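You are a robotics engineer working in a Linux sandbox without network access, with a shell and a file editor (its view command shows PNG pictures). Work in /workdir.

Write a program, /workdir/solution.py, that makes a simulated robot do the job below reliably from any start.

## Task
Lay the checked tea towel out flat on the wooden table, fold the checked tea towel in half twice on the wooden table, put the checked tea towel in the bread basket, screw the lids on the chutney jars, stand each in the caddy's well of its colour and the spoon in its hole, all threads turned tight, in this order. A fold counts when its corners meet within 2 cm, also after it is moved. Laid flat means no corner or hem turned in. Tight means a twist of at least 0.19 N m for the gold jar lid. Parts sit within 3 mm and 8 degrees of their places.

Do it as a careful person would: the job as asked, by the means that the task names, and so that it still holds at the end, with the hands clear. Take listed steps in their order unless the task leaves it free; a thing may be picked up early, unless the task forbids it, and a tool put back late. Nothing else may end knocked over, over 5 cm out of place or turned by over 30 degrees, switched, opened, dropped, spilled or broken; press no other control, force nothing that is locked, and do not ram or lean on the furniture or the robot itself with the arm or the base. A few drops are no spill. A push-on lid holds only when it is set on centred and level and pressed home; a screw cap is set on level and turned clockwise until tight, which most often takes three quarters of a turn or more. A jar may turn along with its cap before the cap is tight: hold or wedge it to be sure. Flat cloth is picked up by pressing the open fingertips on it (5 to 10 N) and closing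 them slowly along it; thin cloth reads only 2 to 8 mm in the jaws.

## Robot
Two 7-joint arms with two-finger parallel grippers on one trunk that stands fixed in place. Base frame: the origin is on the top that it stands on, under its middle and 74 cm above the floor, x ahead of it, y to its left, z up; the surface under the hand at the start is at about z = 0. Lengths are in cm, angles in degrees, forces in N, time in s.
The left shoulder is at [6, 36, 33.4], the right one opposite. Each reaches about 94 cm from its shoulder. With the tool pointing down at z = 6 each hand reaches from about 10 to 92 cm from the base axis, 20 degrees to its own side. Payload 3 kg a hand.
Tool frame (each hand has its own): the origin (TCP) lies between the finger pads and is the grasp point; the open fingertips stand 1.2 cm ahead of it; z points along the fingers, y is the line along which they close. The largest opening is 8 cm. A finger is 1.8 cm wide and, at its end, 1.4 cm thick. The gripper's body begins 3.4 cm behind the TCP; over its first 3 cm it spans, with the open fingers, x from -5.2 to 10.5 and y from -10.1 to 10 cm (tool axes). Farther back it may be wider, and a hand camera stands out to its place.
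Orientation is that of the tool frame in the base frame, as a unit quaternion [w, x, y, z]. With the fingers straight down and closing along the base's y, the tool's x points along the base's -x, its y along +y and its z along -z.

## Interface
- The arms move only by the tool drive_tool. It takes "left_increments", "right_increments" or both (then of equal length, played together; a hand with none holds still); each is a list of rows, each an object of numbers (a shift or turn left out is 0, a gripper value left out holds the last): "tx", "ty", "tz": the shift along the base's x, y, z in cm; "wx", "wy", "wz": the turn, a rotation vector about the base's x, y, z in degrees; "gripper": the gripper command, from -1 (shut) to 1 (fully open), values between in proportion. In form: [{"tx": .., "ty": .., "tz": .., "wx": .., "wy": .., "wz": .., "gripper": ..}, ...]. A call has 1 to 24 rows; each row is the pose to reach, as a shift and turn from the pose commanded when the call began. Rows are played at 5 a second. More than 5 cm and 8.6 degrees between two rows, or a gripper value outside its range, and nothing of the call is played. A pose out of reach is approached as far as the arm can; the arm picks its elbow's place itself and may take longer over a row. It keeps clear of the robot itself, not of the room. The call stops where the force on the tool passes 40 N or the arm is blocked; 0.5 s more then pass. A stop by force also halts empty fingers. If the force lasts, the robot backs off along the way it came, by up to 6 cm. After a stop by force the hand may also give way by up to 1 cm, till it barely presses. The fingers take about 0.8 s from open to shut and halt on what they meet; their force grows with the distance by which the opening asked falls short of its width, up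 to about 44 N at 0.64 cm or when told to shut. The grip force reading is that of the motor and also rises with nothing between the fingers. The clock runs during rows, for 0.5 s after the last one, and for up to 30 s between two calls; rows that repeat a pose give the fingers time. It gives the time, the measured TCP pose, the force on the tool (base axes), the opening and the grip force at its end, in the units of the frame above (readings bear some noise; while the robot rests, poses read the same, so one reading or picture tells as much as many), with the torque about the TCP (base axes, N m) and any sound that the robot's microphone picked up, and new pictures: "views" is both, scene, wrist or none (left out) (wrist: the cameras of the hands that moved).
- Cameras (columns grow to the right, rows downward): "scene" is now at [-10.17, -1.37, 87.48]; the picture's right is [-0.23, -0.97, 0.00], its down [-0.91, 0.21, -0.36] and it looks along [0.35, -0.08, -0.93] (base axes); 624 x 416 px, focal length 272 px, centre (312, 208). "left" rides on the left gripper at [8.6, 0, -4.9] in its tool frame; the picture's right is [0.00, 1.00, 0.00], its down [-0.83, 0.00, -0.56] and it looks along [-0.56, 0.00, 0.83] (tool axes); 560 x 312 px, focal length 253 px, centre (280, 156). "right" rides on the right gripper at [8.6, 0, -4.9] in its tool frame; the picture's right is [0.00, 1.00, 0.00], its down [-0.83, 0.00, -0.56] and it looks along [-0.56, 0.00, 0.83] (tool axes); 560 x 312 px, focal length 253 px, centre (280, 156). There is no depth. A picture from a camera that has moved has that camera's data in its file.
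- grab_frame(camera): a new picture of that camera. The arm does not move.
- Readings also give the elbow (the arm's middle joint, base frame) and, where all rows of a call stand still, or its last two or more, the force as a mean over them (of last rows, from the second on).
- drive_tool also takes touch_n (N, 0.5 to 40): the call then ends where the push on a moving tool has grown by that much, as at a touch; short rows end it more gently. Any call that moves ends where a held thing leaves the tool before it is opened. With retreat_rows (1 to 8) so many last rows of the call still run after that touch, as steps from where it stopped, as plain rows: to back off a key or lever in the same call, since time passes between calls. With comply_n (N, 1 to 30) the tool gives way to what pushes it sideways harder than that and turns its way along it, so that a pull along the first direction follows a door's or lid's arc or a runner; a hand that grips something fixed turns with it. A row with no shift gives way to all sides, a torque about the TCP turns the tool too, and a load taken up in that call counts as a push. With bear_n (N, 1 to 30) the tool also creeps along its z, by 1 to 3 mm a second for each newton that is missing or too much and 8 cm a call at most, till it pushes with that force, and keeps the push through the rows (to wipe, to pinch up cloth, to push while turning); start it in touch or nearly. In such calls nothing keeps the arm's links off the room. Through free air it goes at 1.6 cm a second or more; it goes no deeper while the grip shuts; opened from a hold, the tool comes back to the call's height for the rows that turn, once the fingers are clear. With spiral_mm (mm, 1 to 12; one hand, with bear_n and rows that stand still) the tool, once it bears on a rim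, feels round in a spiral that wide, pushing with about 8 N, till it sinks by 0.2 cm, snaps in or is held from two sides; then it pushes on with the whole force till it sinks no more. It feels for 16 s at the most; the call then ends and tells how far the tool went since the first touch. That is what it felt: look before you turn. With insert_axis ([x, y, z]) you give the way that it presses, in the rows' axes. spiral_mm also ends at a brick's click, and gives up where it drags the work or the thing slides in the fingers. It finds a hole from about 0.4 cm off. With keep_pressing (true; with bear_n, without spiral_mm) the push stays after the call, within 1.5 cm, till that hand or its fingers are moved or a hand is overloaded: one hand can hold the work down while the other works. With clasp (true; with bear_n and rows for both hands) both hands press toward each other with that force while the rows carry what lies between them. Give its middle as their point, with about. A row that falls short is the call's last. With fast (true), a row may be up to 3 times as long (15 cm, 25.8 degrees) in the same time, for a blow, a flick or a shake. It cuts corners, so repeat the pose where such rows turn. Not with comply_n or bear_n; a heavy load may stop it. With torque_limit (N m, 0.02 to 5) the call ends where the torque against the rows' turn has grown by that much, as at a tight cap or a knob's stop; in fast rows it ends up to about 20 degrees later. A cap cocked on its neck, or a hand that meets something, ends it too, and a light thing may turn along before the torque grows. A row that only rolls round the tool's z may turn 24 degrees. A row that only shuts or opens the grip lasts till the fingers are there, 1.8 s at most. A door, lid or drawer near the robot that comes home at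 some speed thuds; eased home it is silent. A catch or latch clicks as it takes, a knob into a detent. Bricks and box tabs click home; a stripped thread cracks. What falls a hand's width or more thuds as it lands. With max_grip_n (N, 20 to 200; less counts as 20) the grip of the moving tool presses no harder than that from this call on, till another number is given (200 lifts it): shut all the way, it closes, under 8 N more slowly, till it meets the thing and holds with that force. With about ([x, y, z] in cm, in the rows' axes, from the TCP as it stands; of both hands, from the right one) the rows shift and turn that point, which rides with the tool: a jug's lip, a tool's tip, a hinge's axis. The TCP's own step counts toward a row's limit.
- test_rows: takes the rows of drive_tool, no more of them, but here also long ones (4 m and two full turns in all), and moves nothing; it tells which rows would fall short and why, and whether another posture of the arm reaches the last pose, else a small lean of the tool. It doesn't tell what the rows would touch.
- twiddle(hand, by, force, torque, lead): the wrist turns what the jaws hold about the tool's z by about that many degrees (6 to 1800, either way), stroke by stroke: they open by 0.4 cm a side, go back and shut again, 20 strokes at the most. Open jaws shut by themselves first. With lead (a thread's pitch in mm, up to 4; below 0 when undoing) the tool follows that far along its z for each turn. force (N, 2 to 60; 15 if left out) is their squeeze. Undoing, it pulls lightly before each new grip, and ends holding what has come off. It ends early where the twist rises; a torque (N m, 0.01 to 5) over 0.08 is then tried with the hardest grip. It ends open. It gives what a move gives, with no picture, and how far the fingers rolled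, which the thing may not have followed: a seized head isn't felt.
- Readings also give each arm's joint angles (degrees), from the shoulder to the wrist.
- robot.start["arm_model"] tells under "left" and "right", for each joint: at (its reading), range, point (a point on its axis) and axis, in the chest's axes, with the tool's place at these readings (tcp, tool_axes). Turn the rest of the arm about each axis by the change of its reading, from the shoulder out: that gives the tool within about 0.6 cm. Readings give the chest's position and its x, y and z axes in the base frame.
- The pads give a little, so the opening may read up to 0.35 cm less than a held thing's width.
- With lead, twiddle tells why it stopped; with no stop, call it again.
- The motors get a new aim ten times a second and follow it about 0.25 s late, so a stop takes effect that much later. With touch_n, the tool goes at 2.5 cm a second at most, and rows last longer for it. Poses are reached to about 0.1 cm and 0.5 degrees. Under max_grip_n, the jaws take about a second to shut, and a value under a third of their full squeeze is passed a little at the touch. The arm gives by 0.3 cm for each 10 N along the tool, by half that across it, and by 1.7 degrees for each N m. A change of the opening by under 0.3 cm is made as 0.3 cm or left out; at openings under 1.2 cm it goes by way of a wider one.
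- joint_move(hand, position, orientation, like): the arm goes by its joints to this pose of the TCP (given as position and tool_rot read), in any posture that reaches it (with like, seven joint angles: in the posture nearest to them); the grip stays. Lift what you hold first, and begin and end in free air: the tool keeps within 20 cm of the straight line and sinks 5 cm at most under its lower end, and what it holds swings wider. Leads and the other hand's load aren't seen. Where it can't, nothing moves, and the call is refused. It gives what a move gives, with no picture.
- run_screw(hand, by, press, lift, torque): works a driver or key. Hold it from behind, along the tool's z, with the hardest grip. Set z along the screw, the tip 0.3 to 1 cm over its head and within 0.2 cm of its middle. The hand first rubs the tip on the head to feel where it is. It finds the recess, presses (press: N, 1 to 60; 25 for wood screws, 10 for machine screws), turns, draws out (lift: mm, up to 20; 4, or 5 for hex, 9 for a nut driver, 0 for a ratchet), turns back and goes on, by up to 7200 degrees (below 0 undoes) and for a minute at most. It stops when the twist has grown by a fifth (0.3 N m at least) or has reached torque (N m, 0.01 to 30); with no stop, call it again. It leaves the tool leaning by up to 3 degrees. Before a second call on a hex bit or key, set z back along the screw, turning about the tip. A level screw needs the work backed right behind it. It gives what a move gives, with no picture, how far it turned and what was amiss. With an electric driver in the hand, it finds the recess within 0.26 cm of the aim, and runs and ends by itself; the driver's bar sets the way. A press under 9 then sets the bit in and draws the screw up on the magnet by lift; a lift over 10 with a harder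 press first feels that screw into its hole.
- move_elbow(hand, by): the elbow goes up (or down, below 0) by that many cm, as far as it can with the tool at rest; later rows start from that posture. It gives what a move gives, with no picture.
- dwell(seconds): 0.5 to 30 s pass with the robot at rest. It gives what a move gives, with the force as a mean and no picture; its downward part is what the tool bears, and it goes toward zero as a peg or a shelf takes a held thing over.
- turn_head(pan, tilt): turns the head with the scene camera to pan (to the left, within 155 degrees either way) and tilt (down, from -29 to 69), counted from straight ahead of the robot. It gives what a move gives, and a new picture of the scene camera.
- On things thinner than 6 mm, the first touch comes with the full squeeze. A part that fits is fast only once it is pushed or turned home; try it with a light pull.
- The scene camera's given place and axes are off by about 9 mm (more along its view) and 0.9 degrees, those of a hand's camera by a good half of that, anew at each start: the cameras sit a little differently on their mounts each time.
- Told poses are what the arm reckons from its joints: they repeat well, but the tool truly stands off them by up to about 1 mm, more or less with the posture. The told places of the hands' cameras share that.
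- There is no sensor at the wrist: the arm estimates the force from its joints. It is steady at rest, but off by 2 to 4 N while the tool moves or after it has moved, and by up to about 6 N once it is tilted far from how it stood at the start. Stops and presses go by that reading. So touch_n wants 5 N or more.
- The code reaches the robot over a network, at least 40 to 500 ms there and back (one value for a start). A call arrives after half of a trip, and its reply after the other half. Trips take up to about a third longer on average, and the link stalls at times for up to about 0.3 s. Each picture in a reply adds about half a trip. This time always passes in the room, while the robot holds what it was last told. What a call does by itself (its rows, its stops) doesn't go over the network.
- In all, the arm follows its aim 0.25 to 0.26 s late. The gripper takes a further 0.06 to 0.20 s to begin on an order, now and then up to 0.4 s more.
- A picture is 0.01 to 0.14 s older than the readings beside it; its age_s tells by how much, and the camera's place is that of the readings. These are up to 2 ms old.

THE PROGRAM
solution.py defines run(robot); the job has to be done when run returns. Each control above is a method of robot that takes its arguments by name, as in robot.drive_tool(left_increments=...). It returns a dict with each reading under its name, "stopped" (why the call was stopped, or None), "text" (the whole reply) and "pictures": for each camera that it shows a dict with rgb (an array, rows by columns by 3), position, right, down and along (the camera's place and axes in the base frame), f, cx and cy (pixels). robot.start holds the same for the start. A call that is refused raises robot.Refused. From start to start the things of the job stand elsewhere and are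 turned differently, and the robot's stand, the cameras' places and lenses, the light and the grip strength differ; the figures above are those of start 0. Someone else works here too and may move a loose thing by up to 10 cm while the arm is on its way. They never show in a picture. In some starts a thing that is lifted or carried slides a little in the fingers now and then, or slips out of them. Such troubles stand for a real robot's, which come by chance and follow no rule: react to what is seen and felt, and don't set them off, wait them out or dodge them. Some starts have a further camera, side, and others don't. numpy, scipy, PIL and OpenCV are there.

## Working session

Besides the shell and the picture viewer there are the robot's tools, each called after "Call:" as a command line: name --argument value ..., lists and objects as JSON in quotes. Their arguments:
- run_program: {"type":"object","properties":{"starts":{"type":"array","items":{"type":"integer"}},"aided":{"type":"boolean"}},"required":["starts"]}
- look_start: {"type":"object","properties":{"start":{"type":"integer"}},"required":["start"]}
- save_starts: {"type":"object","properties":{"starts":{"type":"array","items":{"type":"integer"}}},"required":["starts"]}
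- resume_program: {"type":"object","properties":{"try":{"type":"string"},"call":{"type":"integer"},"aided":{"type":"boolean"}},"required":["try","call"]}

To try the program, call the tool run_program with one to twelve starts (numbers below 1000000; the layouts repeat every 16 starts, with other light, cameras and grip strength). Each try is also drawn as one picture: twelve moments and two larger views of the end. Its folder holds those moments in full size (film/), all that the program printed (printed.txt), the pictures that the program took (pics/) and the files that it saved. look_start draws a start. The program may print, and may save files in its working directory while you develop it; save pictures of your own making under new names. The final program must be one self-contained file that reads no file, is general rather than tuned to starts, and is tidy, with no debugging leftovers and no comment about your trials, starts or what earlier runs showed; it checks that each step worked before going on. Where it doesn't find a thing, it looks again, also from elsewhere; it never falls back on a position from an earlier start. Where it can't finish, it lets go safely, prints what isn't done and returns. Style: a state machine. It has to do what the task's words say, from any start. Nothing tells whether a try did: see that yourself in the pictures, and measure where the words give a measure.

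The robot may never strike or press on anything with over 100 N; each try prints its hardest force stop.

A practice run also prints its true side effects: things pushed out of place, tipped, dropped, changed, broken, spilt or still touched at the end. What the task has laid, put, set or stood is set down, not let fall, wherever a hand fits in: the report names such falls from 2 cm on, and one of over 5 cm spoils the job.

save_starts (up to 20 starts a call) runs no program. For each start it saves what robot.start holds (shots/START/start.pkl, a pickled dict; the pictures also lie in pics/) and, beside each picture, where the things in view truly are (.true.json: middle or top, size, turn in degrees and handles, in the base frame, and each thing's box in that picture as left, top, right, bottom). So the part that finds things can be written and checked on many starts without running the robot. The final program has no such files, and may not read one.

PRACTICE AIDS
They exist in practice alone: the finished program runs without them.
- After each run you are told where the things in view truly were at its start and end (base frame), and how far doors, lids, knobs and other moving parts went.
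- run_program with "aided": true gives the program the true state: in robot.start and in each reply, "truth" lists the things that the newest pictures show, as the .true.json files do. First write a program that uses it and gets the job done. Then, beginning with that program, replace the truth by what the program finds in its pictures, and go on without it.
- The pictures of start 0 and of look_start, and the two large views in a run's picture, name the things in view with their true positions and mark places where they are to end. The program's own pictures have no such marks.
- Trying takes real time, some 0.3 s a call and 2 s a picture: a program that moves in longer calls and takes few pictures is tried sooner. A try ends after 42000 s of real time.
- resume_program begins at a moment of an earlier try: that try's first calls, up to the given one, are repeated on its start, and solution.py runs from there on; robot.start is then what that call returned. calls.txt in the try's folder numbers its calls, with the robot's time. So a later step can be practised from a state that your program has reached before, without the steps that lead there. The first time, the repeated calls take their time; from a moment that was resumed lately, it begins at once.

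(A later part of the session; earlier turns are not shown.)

```bash
cd /workdir; ls; wc -l src/*.py
```

```text
__pycache__
dev
old
pics
runs
shots
solution.py
src
start0
summ.py
   192 src/a_base.py
    97 src/b_view.py
   307 src/c_parts.py
   210 src/d_towel.py
    36 src/e_basket.py
   206 src/f_robot.py
   614 src/g_towel.py
   604 src/h_jars.py
    33 src/z_main.py
  2299 total
```

```bash
cd /workdir; cat src/g_towel.py
```

```text
# ---------------------------------------------------------------- the towel

CLEAR_AREA = vec(57.0, 29.2)  # the middle of the free part of the table that both hands reach
ROOM = vec(38.0, 5.0), vec(76.7, 53.0)  # the least and greatest x and y that the spread towel is slid to
HANG_HEIGHT = 53.0
NEAREST = {"left": 33.0, "right": 24.0}  # how close to its shoulder a hand pinches
EDGE_INSET, EDGE_OPENING = 3.9, 4.5  # how far inside an edge the inner finger is set, and the jaws' opening
CRUMPLED, FLAT, HALVED, QUARTERED, IN_BASKET = range(5)
SIZE = {FLAT: (WIDTH, LENGTH), HALVED: (WIDTH / 2 + 0.5, LENGTH + 0.3), QUARTERED: (WIDTH / 2 + 0.6, LENGTH / 2 + 0.6)}
TOLERANCE = {FLAT: 1.6, HALVED: 2.2, QUARTERED: 1.3}  # how far the outline may stray before a stage counts as lost
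LAYERS = {CRUMPLED: 1, FLAT: 1, HALVED: 2, QUARTERED: 4}
TABLE_EDGE, OVERHANG = 50.4, 2.7  # the table's left edge, and how far cloth stands over it without drooping
PLACE = {FLAT: vec(59.5, 29.8), HALVED: vec(46.0, TABLE_EDGE + OVERHANG - 7.8), QUARTERED: vec(55.5, TABLE_EDGE + OVERHANG - 7.8)}
LEEWAY = {FLAT: (0.7, 0.9, 7.0), HALVED: (1.5, 0.4, 1.5), QUARTERED: (3.0, 0.7, 4.0)}  # in x, y and yaw
FLAP = 4.3  # how much cloth a fold takes into the jaws
DRAWN_TO = 20.1  # how near the far edge comes to where the lifted one lay; nearer if the jaws took more
HOLD = 1.6  # how far from their ends corners are gripped by the faces
TURN_OVER = [(-0.9, 0.3, -95, -60), (-0.6, 0.65, -100, -35), (-0.1, 0.88, -110, -15), (0.4, 0.75, -110, -10),
             (0.75, 0.45, -110, 0), (0.93, 0.22, -100, 30), (1.0, 0.13, -100, 58)]  # ahead and up from the crease, lean, roll
SWEEP = [(4.9, 2.8, 1.05), (10.5, 8.3, 1.1), (20, 17.5, 1.2)]  # from the crease, from the open side, and up
SWEEP_IN_BASKET = [(-1.5, 2.0, 1.05), (5.0, -3.6, 1.1), (9.3, -7.3, 1.2)]  # ahead and left of the towel's middle, and up
GIVING, TAKING = pose((37, -14), 29, -60, 55), pose((38.15, -16.0), 27.2, -60, -60)
INTO_BASKET = [(23, 27, -58, -56, 0), (23, 24.5, -58, -56, 0), (18, 20, -58, -56, -10), (11.5, 13.5, -64, -48, -20),
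               (5, 8, -75, -32, -22), (1.5, 5.3, -84, -20, -19), (0, 4.4, -87, -15, -17)]  # way still to go, z, yaw, lean, roll


def abreast(span, stations):
    """Paths for both hands side by side along y, from stations (x, y of the middle, z, tilt toward +x, lean).

    The lean tips the right hand, and with it its camera, over the towel and away from what stands beside it.
    """
    return {"left": [pose((x, y + span / 2), z, -90, 0, tilt) for x, y, z, tilt, _ in stations],
            "right": [pose((x, y - span / 2), z, 90, -lean, -tilt) for x, y, z, tilt, lean in stations]}


def hanging_from(xy, z=HANG_HEIGHT):
    """The left hand's pose for holding the towel up over a place, leaning outward to keep the wrist low."""
    return pose(xy, z, heading(np.asarray(xy) - SHOULDER["left"]), 50 * z / HANG_HEIGHT)


def across_corner(corner, opening):
    """The grasp that closes across a corner's axis, with both fingers on the cloth."""
    return pose(corner.xy + (opening - 1.2) * toward(corner.inward), 0, corner.inward)


def along_edge(corner, side, offset=2.0):
    """The grasp that gathers an edge next to its corner; `side` is 1 for the corner's left edge, -1 for its right."""
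    along, inward = corner.inward + 45 * side, corner.inward - 45 * side
    return pose(corner.xy + offset * toward(along) + (EDGE_INSET - EDGE_OPENING / 2) * toward(inward), 0, along)


def near_grasp(hand, corner):
    """The grasp at this hand's end of an edge that faces the robot."""
    return along_edge(corner, 1 if hand == "right" else -1)


class Fold:
    """Places the hands for the first fold. Distances count from `origin` along `way`, toward the edge that stays."""

    HOLDS = {"left": (18.5, 0, 0.96), "right": (-17.5, -15, 1.0)}  # how far left of the middle, lean, a factor on heights

    def __init__(self, origin, way):
        self.origin, self.way = origin, way

    def point(self, along, left=0.0):
        return self.origin + np.multiply.outer(along, self.way) + np.multiply.outer(left, left_of(self.way))

    def pose(self, hand, along, z):
        side, lean, factor = self.HOLDS[hand]
        xy = self.point(along, side)
        return pose(xy, factor * z, nearest_turn(heading(-side * left_of(self.way)), mid_yaw(hand, xy)), lean)

    def paths(self, stations):
        return {hand: [self.pose(hand, *station) for station in stations] for hand in HANDS}


class TowelWork:
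    """States for the towel. Each one returns the state that follows.

    The towel is hung from one corner to find the opposite one, stretched between these two to bring
    out a third, and spread from a long edge. Both hands fold it, and the right one trails it into the basket.
    """

    def __init__(self, worker):
        self.worker = worker
        self.stage = CRUMPLED
        self.towel = None
        self.box = None
        self.basket = None
        self.laid = self.smoothed = 0  # how often it was laid down since it hung, and smoothed since it was laid down
        overview = Towel(View(worker.reading["pictures"]["scene"], Lens()), vec(37, -20), 55, last_row=np.inf)
        self.place = overview.centre if overview.found else CLEAR_AREA  # where the towel was last seen

    def undone(self):
        return ["laying the towel flat", "folding the towel once", "folding the towel again",
                "putting the towel in the basket"][self.stage:]

    # ---- looking

    def look(self, hand, xy, height, reach=32.0):
        """The towel as seen from above a place."""
        yaws = [0.0] if norm(xy - CLEAR_AREA) < 1 else heading(xy - SHOULDER[hand]) + vec(0, -40, 40)
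        self.worker.travel(hand, [view_pose(xy - height * math.tan(math.radians(27.5 + lean)) * toward(yaw), height, yaw, lean)
                                  for lean in (-18.5, -5, 10) for yaw in yaws], over=14.0)
        return Towel(self.worker.view(hand), xy, reach)

    def look_over(self, xy):
        """The towel as seen over a place by the hand on that side, with the other one out of the way."""
        if xy[1] < -34:
            self.worker.park("left")
            return Towel(self.worker.look_down("right", xy, 42, -26.0, over=22.0), xy)
        self.worker.park("right")
        if xy[1] > 36 and self.stage > FLAT:
            return Towel(self.worker.look_down("left", vec(min(xy[0], 64), xy[1]), 36, -26.0, yaws=(90, 70)), xy)
        return self.look("left", CLEAR_AREA if norm(xy - CLEAR_AREA) < 12 else xy, 47 if xy[1] > 0 else 38)

    def find_towel(self):
        """Looks from one place after another till a picture shows all of the towel."""
        places = [self.place, CLEAR_AREA, vec(35, 0), vec(28, -22), vec(35, -55), vec(30, 30)]
        for _ in range(9):
            xy = places.pop(0)
            with contextlib.suppress(OutOfReach):
                towel = self.look_over(xy)
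                if towel.found and towel.area > 60:
                    self.towel, self.place = towel, towel.centre
                    if towel.whole or norm(towel.centre - xy) < 3:
                        return towel
                    places.insert(0, towel.centre)
            places.append(xy)
        raise Setback("the towel is not to be seen")

    def look_at_basket(self):
        """Looks down from one place after another till the basket is seen from above; returns that view."""
        places = [vec(25, -55), vec(30, -75), vec(30, -30), vec(50, -70)]
        places = places if self.basket is None else [self.basket.centre] + places
        while places:
            xy = places.pop(0)
            with contextlib.suppress(OutOfReach):
                view = self.worker.look_down("right", xy, 42, -26.0, over=22.0)
                self.basket = find_basket(view, xy, 22)
                if self.basket is not None:
                    return view
        raise Setback("the basket is not to be seen")

    def look_close(self, hand):
        """The towel as the hand sees it from over its grasp; it has to lie where it was seen before."""
        here = self.worker.pose(hand)[:2]
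        towel = Towel(self.worker.view(hand), here, 16.0)
        if towel.found:
            expected = self.towel.rim[towel.grid.at(towel.in_sight, self.towel.rim) > 0.9]
            gaps = np.linalg.norm(expected[::3, None] - towel.outline[::3], axis=2).min(axis=1)
            if len(gaps) and np.percentile(gaps, 60) < 1.2:
                return towel
        raise Setback("the towel is no longer where it was")

    def confirm(self, hand, corner):
        """The same corner as the hand's camera sees it from close by."""
        return next((seen for seen in self.look_close(hand).corners() if norm(seen.xy - corner.xy) < 2.0), corner)

    def misfit(self, stage):
        """How far the towel's outline is from the rectangle that it makes at this stage."""
        self.box, stray = self.towel.rectangle()
        size = vec(self.box.depth, self.box.breadth)
        return max(stray, *np.abs((size if stage == FLAT else np.sort(size)) - SIZE[stage]))

    def way_back(self):
        """The shift in x and y and the turn that bring the towel to the place for its next step."""
        x, y = PLACE[self.stage] - self.box.centre
        return vec(min(x, ROOM[1][0] - self.box.corners()[:, 0].max()), y, -self.box.yaw)

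    def near_edge(self):
        """The corners of a long edge that faces the robot, one for each hand, or None."""
        corners = self.towel.corners(0.55)
        pairs = list(itertools.permutations(corners, 2))
        pairs += [(corner, self.towel.edge_end(corner, side))[::side] for corner in corners for side in (1, -1)]
        for right, left in filter(all, pairs):
            along = heading(left.xy - right.xy)
            turns = (nearest_turn(right.inward - along + 45, 0), nearest_turn(left.inward - along + 135, 0))
            if LENGTH - 3.5 < norm(left.xy - right.xy) < LENGTH + 1 and abs(along - 90) < 30 and max(map(abs, turns)) < 33:
                return {"left": left, "right": right}
        return None

    def free_corner(self, hand):
        """A corner of the towel, or else one of its tips, that this hand can pinch; or None.

        Hung from a corner whose long edge is its right one, the towel later shows a long edge uppermost.
        """
        towel = self.towel
        tips = [towel.tip(toward(heading(vec(55, 10) - towel.centre) + turn)) for turn in (0, 60, -60, 120, -120, 180)]
        return next((corner for corner in sorted(towel.corners(0.6), key=towel.long_side) + tips
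                     if norm(corner.xy - SHOULDER["left"]) > 42 and self.placed(hand, across_corner(corner, 5.0)) is not None), None)

    # ---- handling

    def placed(self, hand, grasp):
        """The grasp within the wrist's range, leant and turned as little as keeps the hand clear; or None."""
        middle = mid_yaw(hand, grasp)
        yaws = np.clip(nearest_turn(grasp[3], middle) + vec(0, 15, -15, 30, -30), middle - YAW_RANGE, middle + YAW_RANGE)
        options = [pose(grasp, 1.3, yaw, lean) for yaw in yaws for lean in (0, -8, -15, -25)]
        return next((p for p in options if self.worker.is_free(p) and NEAREST[hand] < norm(p[:2] - SHOULDER[hand]) < 78), None)

    def hover(self, grasps, opening):
        """Brings the hands over their grasps; returns these as the hands can take them."""
        grasps = {hand: self.placed(hand, p) for hand, p in grasps.items()}
        if any(p is None for p in grasps.values()):
            raise Setback("there is no room for the hand at the towel")
        for hand in sorted(grasps):
            self.worker.travel(hand, at_height(grasps[hand], 13), over=13, opening=opening)
        return grasps

    def pinch_corner(self, hand, corner):
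        """Pinches a corner across its axis, a little wider and farther in after each miss."""
        for opening in (5.0, 5.5, 6.0):
            grasp = self.hover({hand: across_corner(corner, opening)}, opening)[hand]
            corner = self.confirm(hand, corner)
            below = BASKET_FLOOR if self.basket is not None and self.basket.contains(grasp[:2]) else 0.0
            if self.worker.pinch({hand: pose(across_corner(corner, opening), *grasp[2:])}, opening, 1 + below / PLY):
                return
        raise Setback("the towel's corner could not be pinched")

    def pinch_edges(self, corners, grasp_at):
        """Pinches next to these corners, given for each hand. A hand that misses tries again, wider."""
        grasps = self.hover({hand: grasp_at(hand, corner) for hand, corner in corners.items()}, EDGE_OPENING)
        grasps = {hand: pose(grasp_at(hand, self.confirm(hand, corners[hand])), *p[2:]) for hand, p in grasps.items()}
        for extra in (0.0, 0.5, 1.0):
            if self.worker.pinch(grasps, EDGE_OPENING + extra):
                return
            grasps = {hand: p for hand, p in grasps.items() if not self.worker.has_cloth(hand)}
        raise Setback("the towel could not be pinched")

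    def span(self):
        return norm(self.worker.pose("left")[:2] - self.worker.pose("right")[:2])

    def tauten(self, longest):
        """Draws the left hand away from the right till the cloth pulls; returns how far apart they end."""
        worker = self.worker
        left, right = worker.pose("left"), worker.pose("right")
        if not worker.move(left=pose((left[0], right[1] + longest), *left[2:]), step=0.4, opening=0, touch_n=6):
            worker.move(left=shifted(worker.pose("left"), (0, -1.0)), opening=0)
        worker.check_cloth(*HANDS)
        return self.span()

    def slide(self, xy, shift, turn, yaw):
        """Presses the left hand's open fingertips on the towel here, draws it along and turns it."""
        worker = self.worker
        yaws = nearest_turn(yaw, mid_yaw("left", xy) - turn / 2, 180) + vec(0, 30, -30, 60, -60, 90, -90)
        presses = [pose(xy, 0, yaw, 15 * math.cos(math.radians(yaw)) * (xy[0] > 60)) for yaw in yaws]
        presses = [at_height(p, contact_height(p, LAYERS[self.stage]) - 0.3) for p in presses]
        press = next((p for p in presses if all(worker.is_free(shifted(p, k * shift, 0, k * turn), 8.0) for k in (0, 0.5, 1))), None)
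        if press is None:
            raise Setback("there is no room for the hand at the towel")
        worker.travel("left", at_height(press, 3), over=12, opening=8.0)
        worker.move(left=press, step=0.3)
        shares = np.linspace(0, 1, 1 + min(MAX_ROWS - 2, int(1 + norm(shift) / 0.7 + abs(turn) / 2)))[1:]
        rows = [dict(zip(ROW_KEYS, vec(*(k * shift), 0, 0, 0, k * (2 - k) * turn))) for k in shares]
        worker.play({"left": rows + [dict(rows[-1], tz=z) for z in (0.3, 0.8)]})
        worker.lift("left", 10)
        self.place = self.place + shift

    def draw(self, shift, turn=0.0):
        """Slides and turns the towel: a spread one by its leading side, a strip nearer to the end that has farther to go."""
        box, offset = self.box, np.zeros(2)
< truncated lines 265-342 >
...self.misfit(self.stage) > TOLERANCE[self.stage]:
            self.stage = FLAT if self.misfit(FLAT) < 1.0 and towel.evenness(self.box) > 0.78 else CRUMPLED
        if self.stage == HALVED and self.box.breadth > self.box.depth:
            return self.turn_strip
        if self.stage != CRUMPLED:
            if (np.abs(self.way_back()) > LEEWAY[self.stage]).any():
                return self.bring_back
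            return {FLAT: self.fold_once, HALVED: self.fold_again, QUARTERED: self.take_corners}[self.stage]
        if self.laid and self.smoothed < 2 and self.misfit(FLAT) < 5.5:
            return self.smooth
        edge = self.near_edge()
        if edge and self.laid < 3 and all(self.placed(hand, near_grasp(hand, edge[hand])) is not None for hand in HANDS):
            return self.lay_flat
        return self.hang_from_corner

    def fetch(self):
        """Draws a towel that the left hand cannot reach toward the middle of the table."""
        worker = self.worker
        corner = self.free_corner("right")
        if corner is None:
            raise Setback("the towel lies out of reach")
        worker.park("left")
        self.pinch_corner("right", corner)
        held = worker.pose("right")
        worker.carry(right=[at_height(held, 14), pose((40, max(held[1], -40)), 28, 0), pose((42, 2), 4, 45)])
        worker.release(["right"])
        self.place = vec(38, -12)
        return self.survey

    def hang_from_corner(self):
        """Lifts the towel by one corner and trails it down, so that the opposite corner comes to lie at its end."""
        worker, towel = self.worker, self.towel
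        corner = self.free_corner("left")
        if corner is None:
            return self.fetch
        worker.park("right")
        self.pinch_corner("left", corner)
        start, held = vec(42, -14), worker.pose("left")
        over = np.clip(towel.centre, (34, -24), (49, 36))
        worker.carry(left=[at_height(held, 8), hanging_from((held[:2] + over) / 2, 26), hanging_from(over),
                           hanging_from((41, (over[1] + start[1]) / 2)), hanging_from(start)], step=4.0)
        self.place, self.laid = CLEAR_AREA, 0
        worker.carry(left=[hanging_from((43, -8), 41), pose((47, 16), 27, -70, 20), pose((54, 51), 14, -90)], step=3.0)
        return self.stretch_diagonal

    def stretch_diagonal(self):
        """Takes the towel's end with the right hand and lays it down from its diagonal, the side corners trailing."""
        worker = self.worker
        self.towel = self.look("right", vec(49, 18), 32)
        if not self.towel.found:
            raise Setback("the towel's end is not to be seen")
        self.pinch_corner("right", self.towel.tip(vec(0, -1)))
        worker.carry(**abreast(32, [(48, 29, 18, 0, 0), (47, 24, 31, 0, 0)]))
        span = self.tauten(45)
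        y = 8.0 + span / 2
        worker.carry(**abreast(span, [(56, y, 31, 25, 15), (71, y, 31, 55, 15)]), step=4.0)
        paths = abreast(span, [(71, y, 25, 55, 20), (65, y, 21, 40, 20), (55, y, 12, 15, 15), (45, y, 4.5, 0, 5)])
        paths["left"].append(pose((41, 47), 3, -90))
        paths["right"].append(pose((40, 7), 3, 90))
        worker.carry(**paths, step=2.5)
        worker.release(["left"])
        return self.spread_from_edge

    def spread_from_edge(self):
        """Takes the other end of the long edge that the right hand holds, and spreads the towel from that edge.

        That edge has to lie uppermost, or the other half of the towel would hang over it.
        """
        worker = self.worker
        self.towel = towel = self.look("left", CLEAR_AREA, 47)
        held = worker.pose("right")[:2]
        corners = [corner for corner in towel.corners() if corner.xy[0] > held[0] + 8] if towel.found else []
        corner = max(corners, key=lambda corner: norm(corner.xy - held), default=None)
        if corner is None or not 28 < norm(corner.xy - held) < 40 or towel.skew(corner) > 5:
            worker.release(["right"])
            return self.survey
        self.pinch_edges({"left": corner}, lambda _, seen: shifted(along_edge(seen, -1, 1.3), yaw=180))

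        def across(span, stations):
            return {"left": [pose((x, y + span / 2), z, 0, 0.3 * lean, -25) for x, y, z, lean in stations],
                    "right": [pose((x, y - span / 2), z, 90 + lean / 2, lean) for x, y, z, lean in stations]}

        worker.carry(left=[at_height(worker.pose("left"), 8)], right=[pose((44, 10), 10, 90)])
        worker.carry(**across(29, [(48, 25, 22, 0), (44, 25, 35, -20)]))
        worker.carry(**across(self.tauten(32) - 1, [(39, 27.5, 35, -40), (39, 27.5, 34, -40)]))
        worker.call("dwell", seconds=2.0)  # from rest, a brisk start leaves the hem behind, so that it is not turned under
        worker.carry(left=[pose((48.5, 43), 26, 0, -12, -25), pose((57, 44), 18, 0, 5, -25), pose((64, 45), 9.5, 5, 15, -15),
                           pose((68, 45), 3.5, 10, 15)],
                     right=[pose((48.5, 12), 26, 70, -40), pose((55, 14), 17, 85, -30, -6), pose((61.5, 17), 9, 100, -18, -13),
                            pose((65, 18), 3.5, 115, -7, -20)], step=4.5)
        worker.release(HANDS)
        return self.survey

    def lay_flat(self):
        """Takes the clean near edge by both ends and lays the towel down toward the robot."""
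        worker = self.worker
        self.pinch_edges(self.near_edge(), near_grasp)
        span, y = LENGTH - 4.2, CLEAR_AREA[1]
        worker.carry(**abreast(min(span, self.span()), [(47, y, 18, 0, 0), (52, y, 33, 15, 15)]), step=4.0)
        worker.carry(**abreast(span, [(73, y, 33, 55, 15)]), step=3.0)
        worker.call("dwell", seconds=2.0)  # a hem that swings forward as it lands is turned under
        worker.carry(**abreast(span, [(73, y, 30.5, 55, 15), (69, y, 28, 50, 15), (65, y, 24.7, 40, 15)]), step=1.2)
        worker.carry(**abreast(span, [(57, y, 17, 20, 10), (46, y, 5, 0, 0), (42, y, 1.75, 0, 0)]), step=2.5)
        worker.play({hand: [{"tx": -w / 2, "gripper": gripper_value(w)} for w in (0, 1.25, 2.5, 2.5)] for hand in HANDS})
        worker.release(HANDS, 2.5)
        self.laid, self.smoothed = self.laid + 1, 0
        return self.survey

    def smooth(self):
        """Draws out what is tucked under: slides the towel away from its near edge, and next time from its worst corner."""
        corners = self.box.corners()
        worst = max(corners, key=lambda xy: np.linalg.norm(self.towel.outline - xy, axis=1).min())
        away = np.sign(self.box.centre - worst) if self.smoothed else self.box.ahead
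        self.smoothed += 1
        self.draw(np.clip(4.3 * away, ROOM[0] - corners.min(axis=0), ROOM[1] - corners.max(axis=0)))
        return self.survey

    def bring_back(self):
        """Slides the towel to where the hands can work on it."""
        shift, turn = self.way_back()[:2], self.way_back()[2]
        if abs(turn) > LEEWAY[self.stage][2] and norm(shift) < 2.5:  # cloth follows a small turn only while it slides
            shift = shift + 3.5 * unit(CLEAR_AREA - (5, 0) - PLACE[self.stage])
        self.draw(shift, turn)
        return self.survey

    def fold_once(self):
        """Lifts the near edge, which draws the far one within reach, and lays it on that."""
        worker, half = self.worker, WIDTH / 2
        fold = Fold(self.box.point(-half, 0), self.box.ahead)
        self.take_edge(fold)
        self.stage = CRUMPLED
        worker.carry(**fold.paths([(FLAP, 8), (2.5, 11.1), (2.0, 18.5)]), step=2.5)
        worker.carry(**fold.paths([(DRAWN_TO - half, 14.5)]), step=2.0)
        edge, way = self.far_edge(fold.point(DRAWN_TO), fold.way)
        flap = FLAP + float(np.clip(0.8 * (fold.point(DRAWN_TO) - edge) @ fold.way, -1.5, 1.5))
        fold, radius = Fold(edge, way), half - flap
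        arc = [(along * radius - half, FINGERTIP + up * radius) for along, up in ((0.12, 1.14), (0.43, 0.94), (0.78, 0.48))]
        worker.carry(**fold.paths(arc + [(-flap - 0.9, 4.4), (-flap - 0.2, 3.1)]), step=2.0)
        self.wipe_open(fold, flap)
        self.stage, self.place, self.smoothed = HALVED, fold.point(-half / 2), 0
        worker.park("right")
        for side, turn, length in ((-1, 0, 2.5), (1, 35, 3.5)):
            self.stroke_down(fold.point(-1.0, side * (LENGTH / 2 - 1.0)), length * toward(heading(way) + turn))
        return self.survey

    def turn_strip(self):
        """Turns the halved towel till its open side nearly faces the table's edge."""
        press = self.box.point(1.0, 2.3)
        self.slide(press, vec(44, 43) - press, 80 - self.box.yaw, self.box.yaw - 20)
        return self.survey

    def stretch_strip(self):
        """Draws a ridge out of the halved towel."""
        self.smoothed += 1
        self.slide(self.box.point(self.box.depth / 2 - 4, 0), 3 * self.box.ahead, 0, self.box.yaw)
        return self.survey

    def fold_again(self):
        """Takes the near pair of corners where it stands over the table's edge, and turns it over onto the far pair."""
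        worker, box, radius = self.worker, self.box, LENGTH / 2 - HOLD
        self.grip_overhang(pose(box.point(-radius, 6.5), 0, 90, -100, -80))
        crease = worker.pose("left")[:2] + (radius + 0.4) * box.ahead - 0.3 * box.left
        self.stage = CRUMPLED
        worker.carry(left=[pose(crease + ahead * radius * box.ahead, up * radius, 90, lean, roll)
                           for ahead, up, lean, roll in TURN_OVER], step=2.0)
        self.let_go_outward()
        self.stage, self.place = QUARTERED, box.point(LENGTH / 4, 0)
        return self.open_flap

    def let_go_outward(self):
        """Opens the left hand upward at the table's edge, and draws the lower finger out."""
        worker, end = self.worker, self.worker.pose("left")
        widths = vec(0.8, 1.6, 2.4, 2.4)
        worker.play_grips({"left": [end] + [shifted(end, z=width / 2) for width in widths]}, widths)
        worker.move(left=[shifted(end, (-0.5, 4), 1.2), pose((end[0] - 6, end[1] + 7), 14, 90, -90), pose((52, 50), 28, 90)], step=3.0)

    def open_flap(self):
        """The half that was turned over by one corner trails its other one; a finger sweeps that into place."""
        for _ in range(3):
            towel = self.find_towel()
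            self.box, stray = towel.rectangle()
            box = self.box
            if abs(box.depth - LENGTH / 2) > 5 or abs(box.yaw) > 20:
                break
            if stray < 1.5 and towel.evenness(box) > 0.6:
                self.draw(vec(0, TABLE_EDGE - 1.0 - box.corners()[:, 1].max()))  # the fold is judged with all of it on the table
                break
            path = [pose(box.corners()[1] + ahead * box.ahead - right * box.left, FINGERTIP + up, box.yaw - 20)
                    for ahead, right, up in SWEEP]
            self.worker.travel("left", at_height(path[0], 8), over=12, opening=0)
            self.worker.move(left=path, step=1.0)
            self.worker.lift("left", 12)
        return self.survey

    def take_corners(self):
        """Lifts the folded towel by the faces of all four corners."""
        self.grip_overhang(pose(self.box.corners()[2] - (HOLD + 0.3, 0), 0, -52, 52, -80))
        self.stage, held, inward = CRUMPLED, self.worker.pose("left")[:2], toward(-142)
        self.worker.carry(left=[pose(held + way * inward, z, -52, 52, roll)
                                for way, z, roll in ((0, 4, -60), (3, 11, -35), (8, 19, -12), (12, 27, 0))], step=2.5)
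        return self.hand_over

    def hand_over(self):
        """The right hand grips the towel just below the corners."""
        worker, outward = self.worker, toward(GIVING[3])
        self.look_at_basket()
        worker.travel("right", shifted(TAKING, 12 * outward, 5), over=34, opening=7.0)
        worker.carry(left=GIVING)
        self.place = GIVING[:2]
        worker.move(right=TAKING, step=1.5)
        worker.shut_gently("right")
        worker.grip("left", 3.0)
        worker.move(left=shifted(GIVING, -12 * outward, 8))
        worker.park("left")
        return self.put_in_basket

    def put_in_basket(self):
        """Lays the towel down along the basket's diagonal and lets go just over its floor."""
        worker, basket = self.worker, self.basket
        end, back = basket.point(7.0, 3.7), toward(basket.yaw - 147)
        path = [pose(end + distance * back, z, basket.yaw + yaw, lean, roll) for distance, z, yaw, lean, roll in INTO_BASKET]
        worker.carry(right=path[0])
        worker.call("dwell", seconds=1.5)
        seen = find_basket(worker.view("right"), basket.centre, 14)
        if seen is not None and norm(seen.centre - basket.centre) > 2.0:
            self.basket = seen
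            return self.put_in_basket
        self.place = basket.centre
        worker.carry(right=path[1:-1], step=2.0)
        worker.move(right=path[-1], step=0.5, opening=0, touch_n=10)
        worker.release(["right"], 3.0, 8.0)
        self.smoothed = 0
        return self.check_basket

    def check_basket(self):
        self.towel = towel = Towel(self.look_at_basket(), self.basket.centre, z=BASKET_FLOOR + 1.0)
        if not towel.found or not self.basket.contains(towel.outline, 1.0):
            raise Setback("the towel does not lie inside the basket")
        self.place = towel.centre
        misfit, evenness = self.misfit(QUARTERED), towel.evenness(self.box)
        if evenness < 0.72 and misfit < 6 and self.smoothed < 2:
            return self.smooth_in_basket
        if evenness < 0.5 or misfit > 2.2 or towel.notch(self.box) > 2.1:
            raise Setback("the towel's folds did not hold in the basket")
        self.stage = IN_BASKET
        return None

    def smooth_in_basket(self):
        """Sweeps a corner of the upper half open that curled over while the towel hung."""
        worker, box = self.worker, self.box
        self.smoothed += 1
        path = [pose(self.basket.clip(box.point(ahead, left), 3.4), BASKET_FLOOR + FINGERTIP + up, box.yaw - 45)
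                for ahead, left, up in SWEEP_IN_BASKET]
        with contextlib.suppress(OutOfReach):
            worker.travel("right", at_height(path[0], 9), over=12, opening=0)
            worker.move(right=path, step=1.0)
        worker.lift("right", 12)
        return self.check_basket

    def recover(self):
        """Lays down what the hands still hold, and gets them clear."""
        worker = self.worker
        holding = [hand for hand in HANDS if worker.has_cloth(hand) and worker.pose(hand)[2] > 10]
        for hand in HANDS:
            if hand not in holding:
                worker.release([hand])
                worker.park(hand)
        if holding:
            high = float(np.clip(max(worker.pose(hand)[2] for hand in holding), 12, 35))
            paths = abreast(float(np.clip(self.span(), 20, 28)), [(46, 27, high, 0, 0), (53, 27, 3.5, 0, 0)])
            worker.move(**{hand: paths[hand] for hand in holding}, step=3.0)
            self.place = CLEAR_AREA
            worker.release(holding)
```

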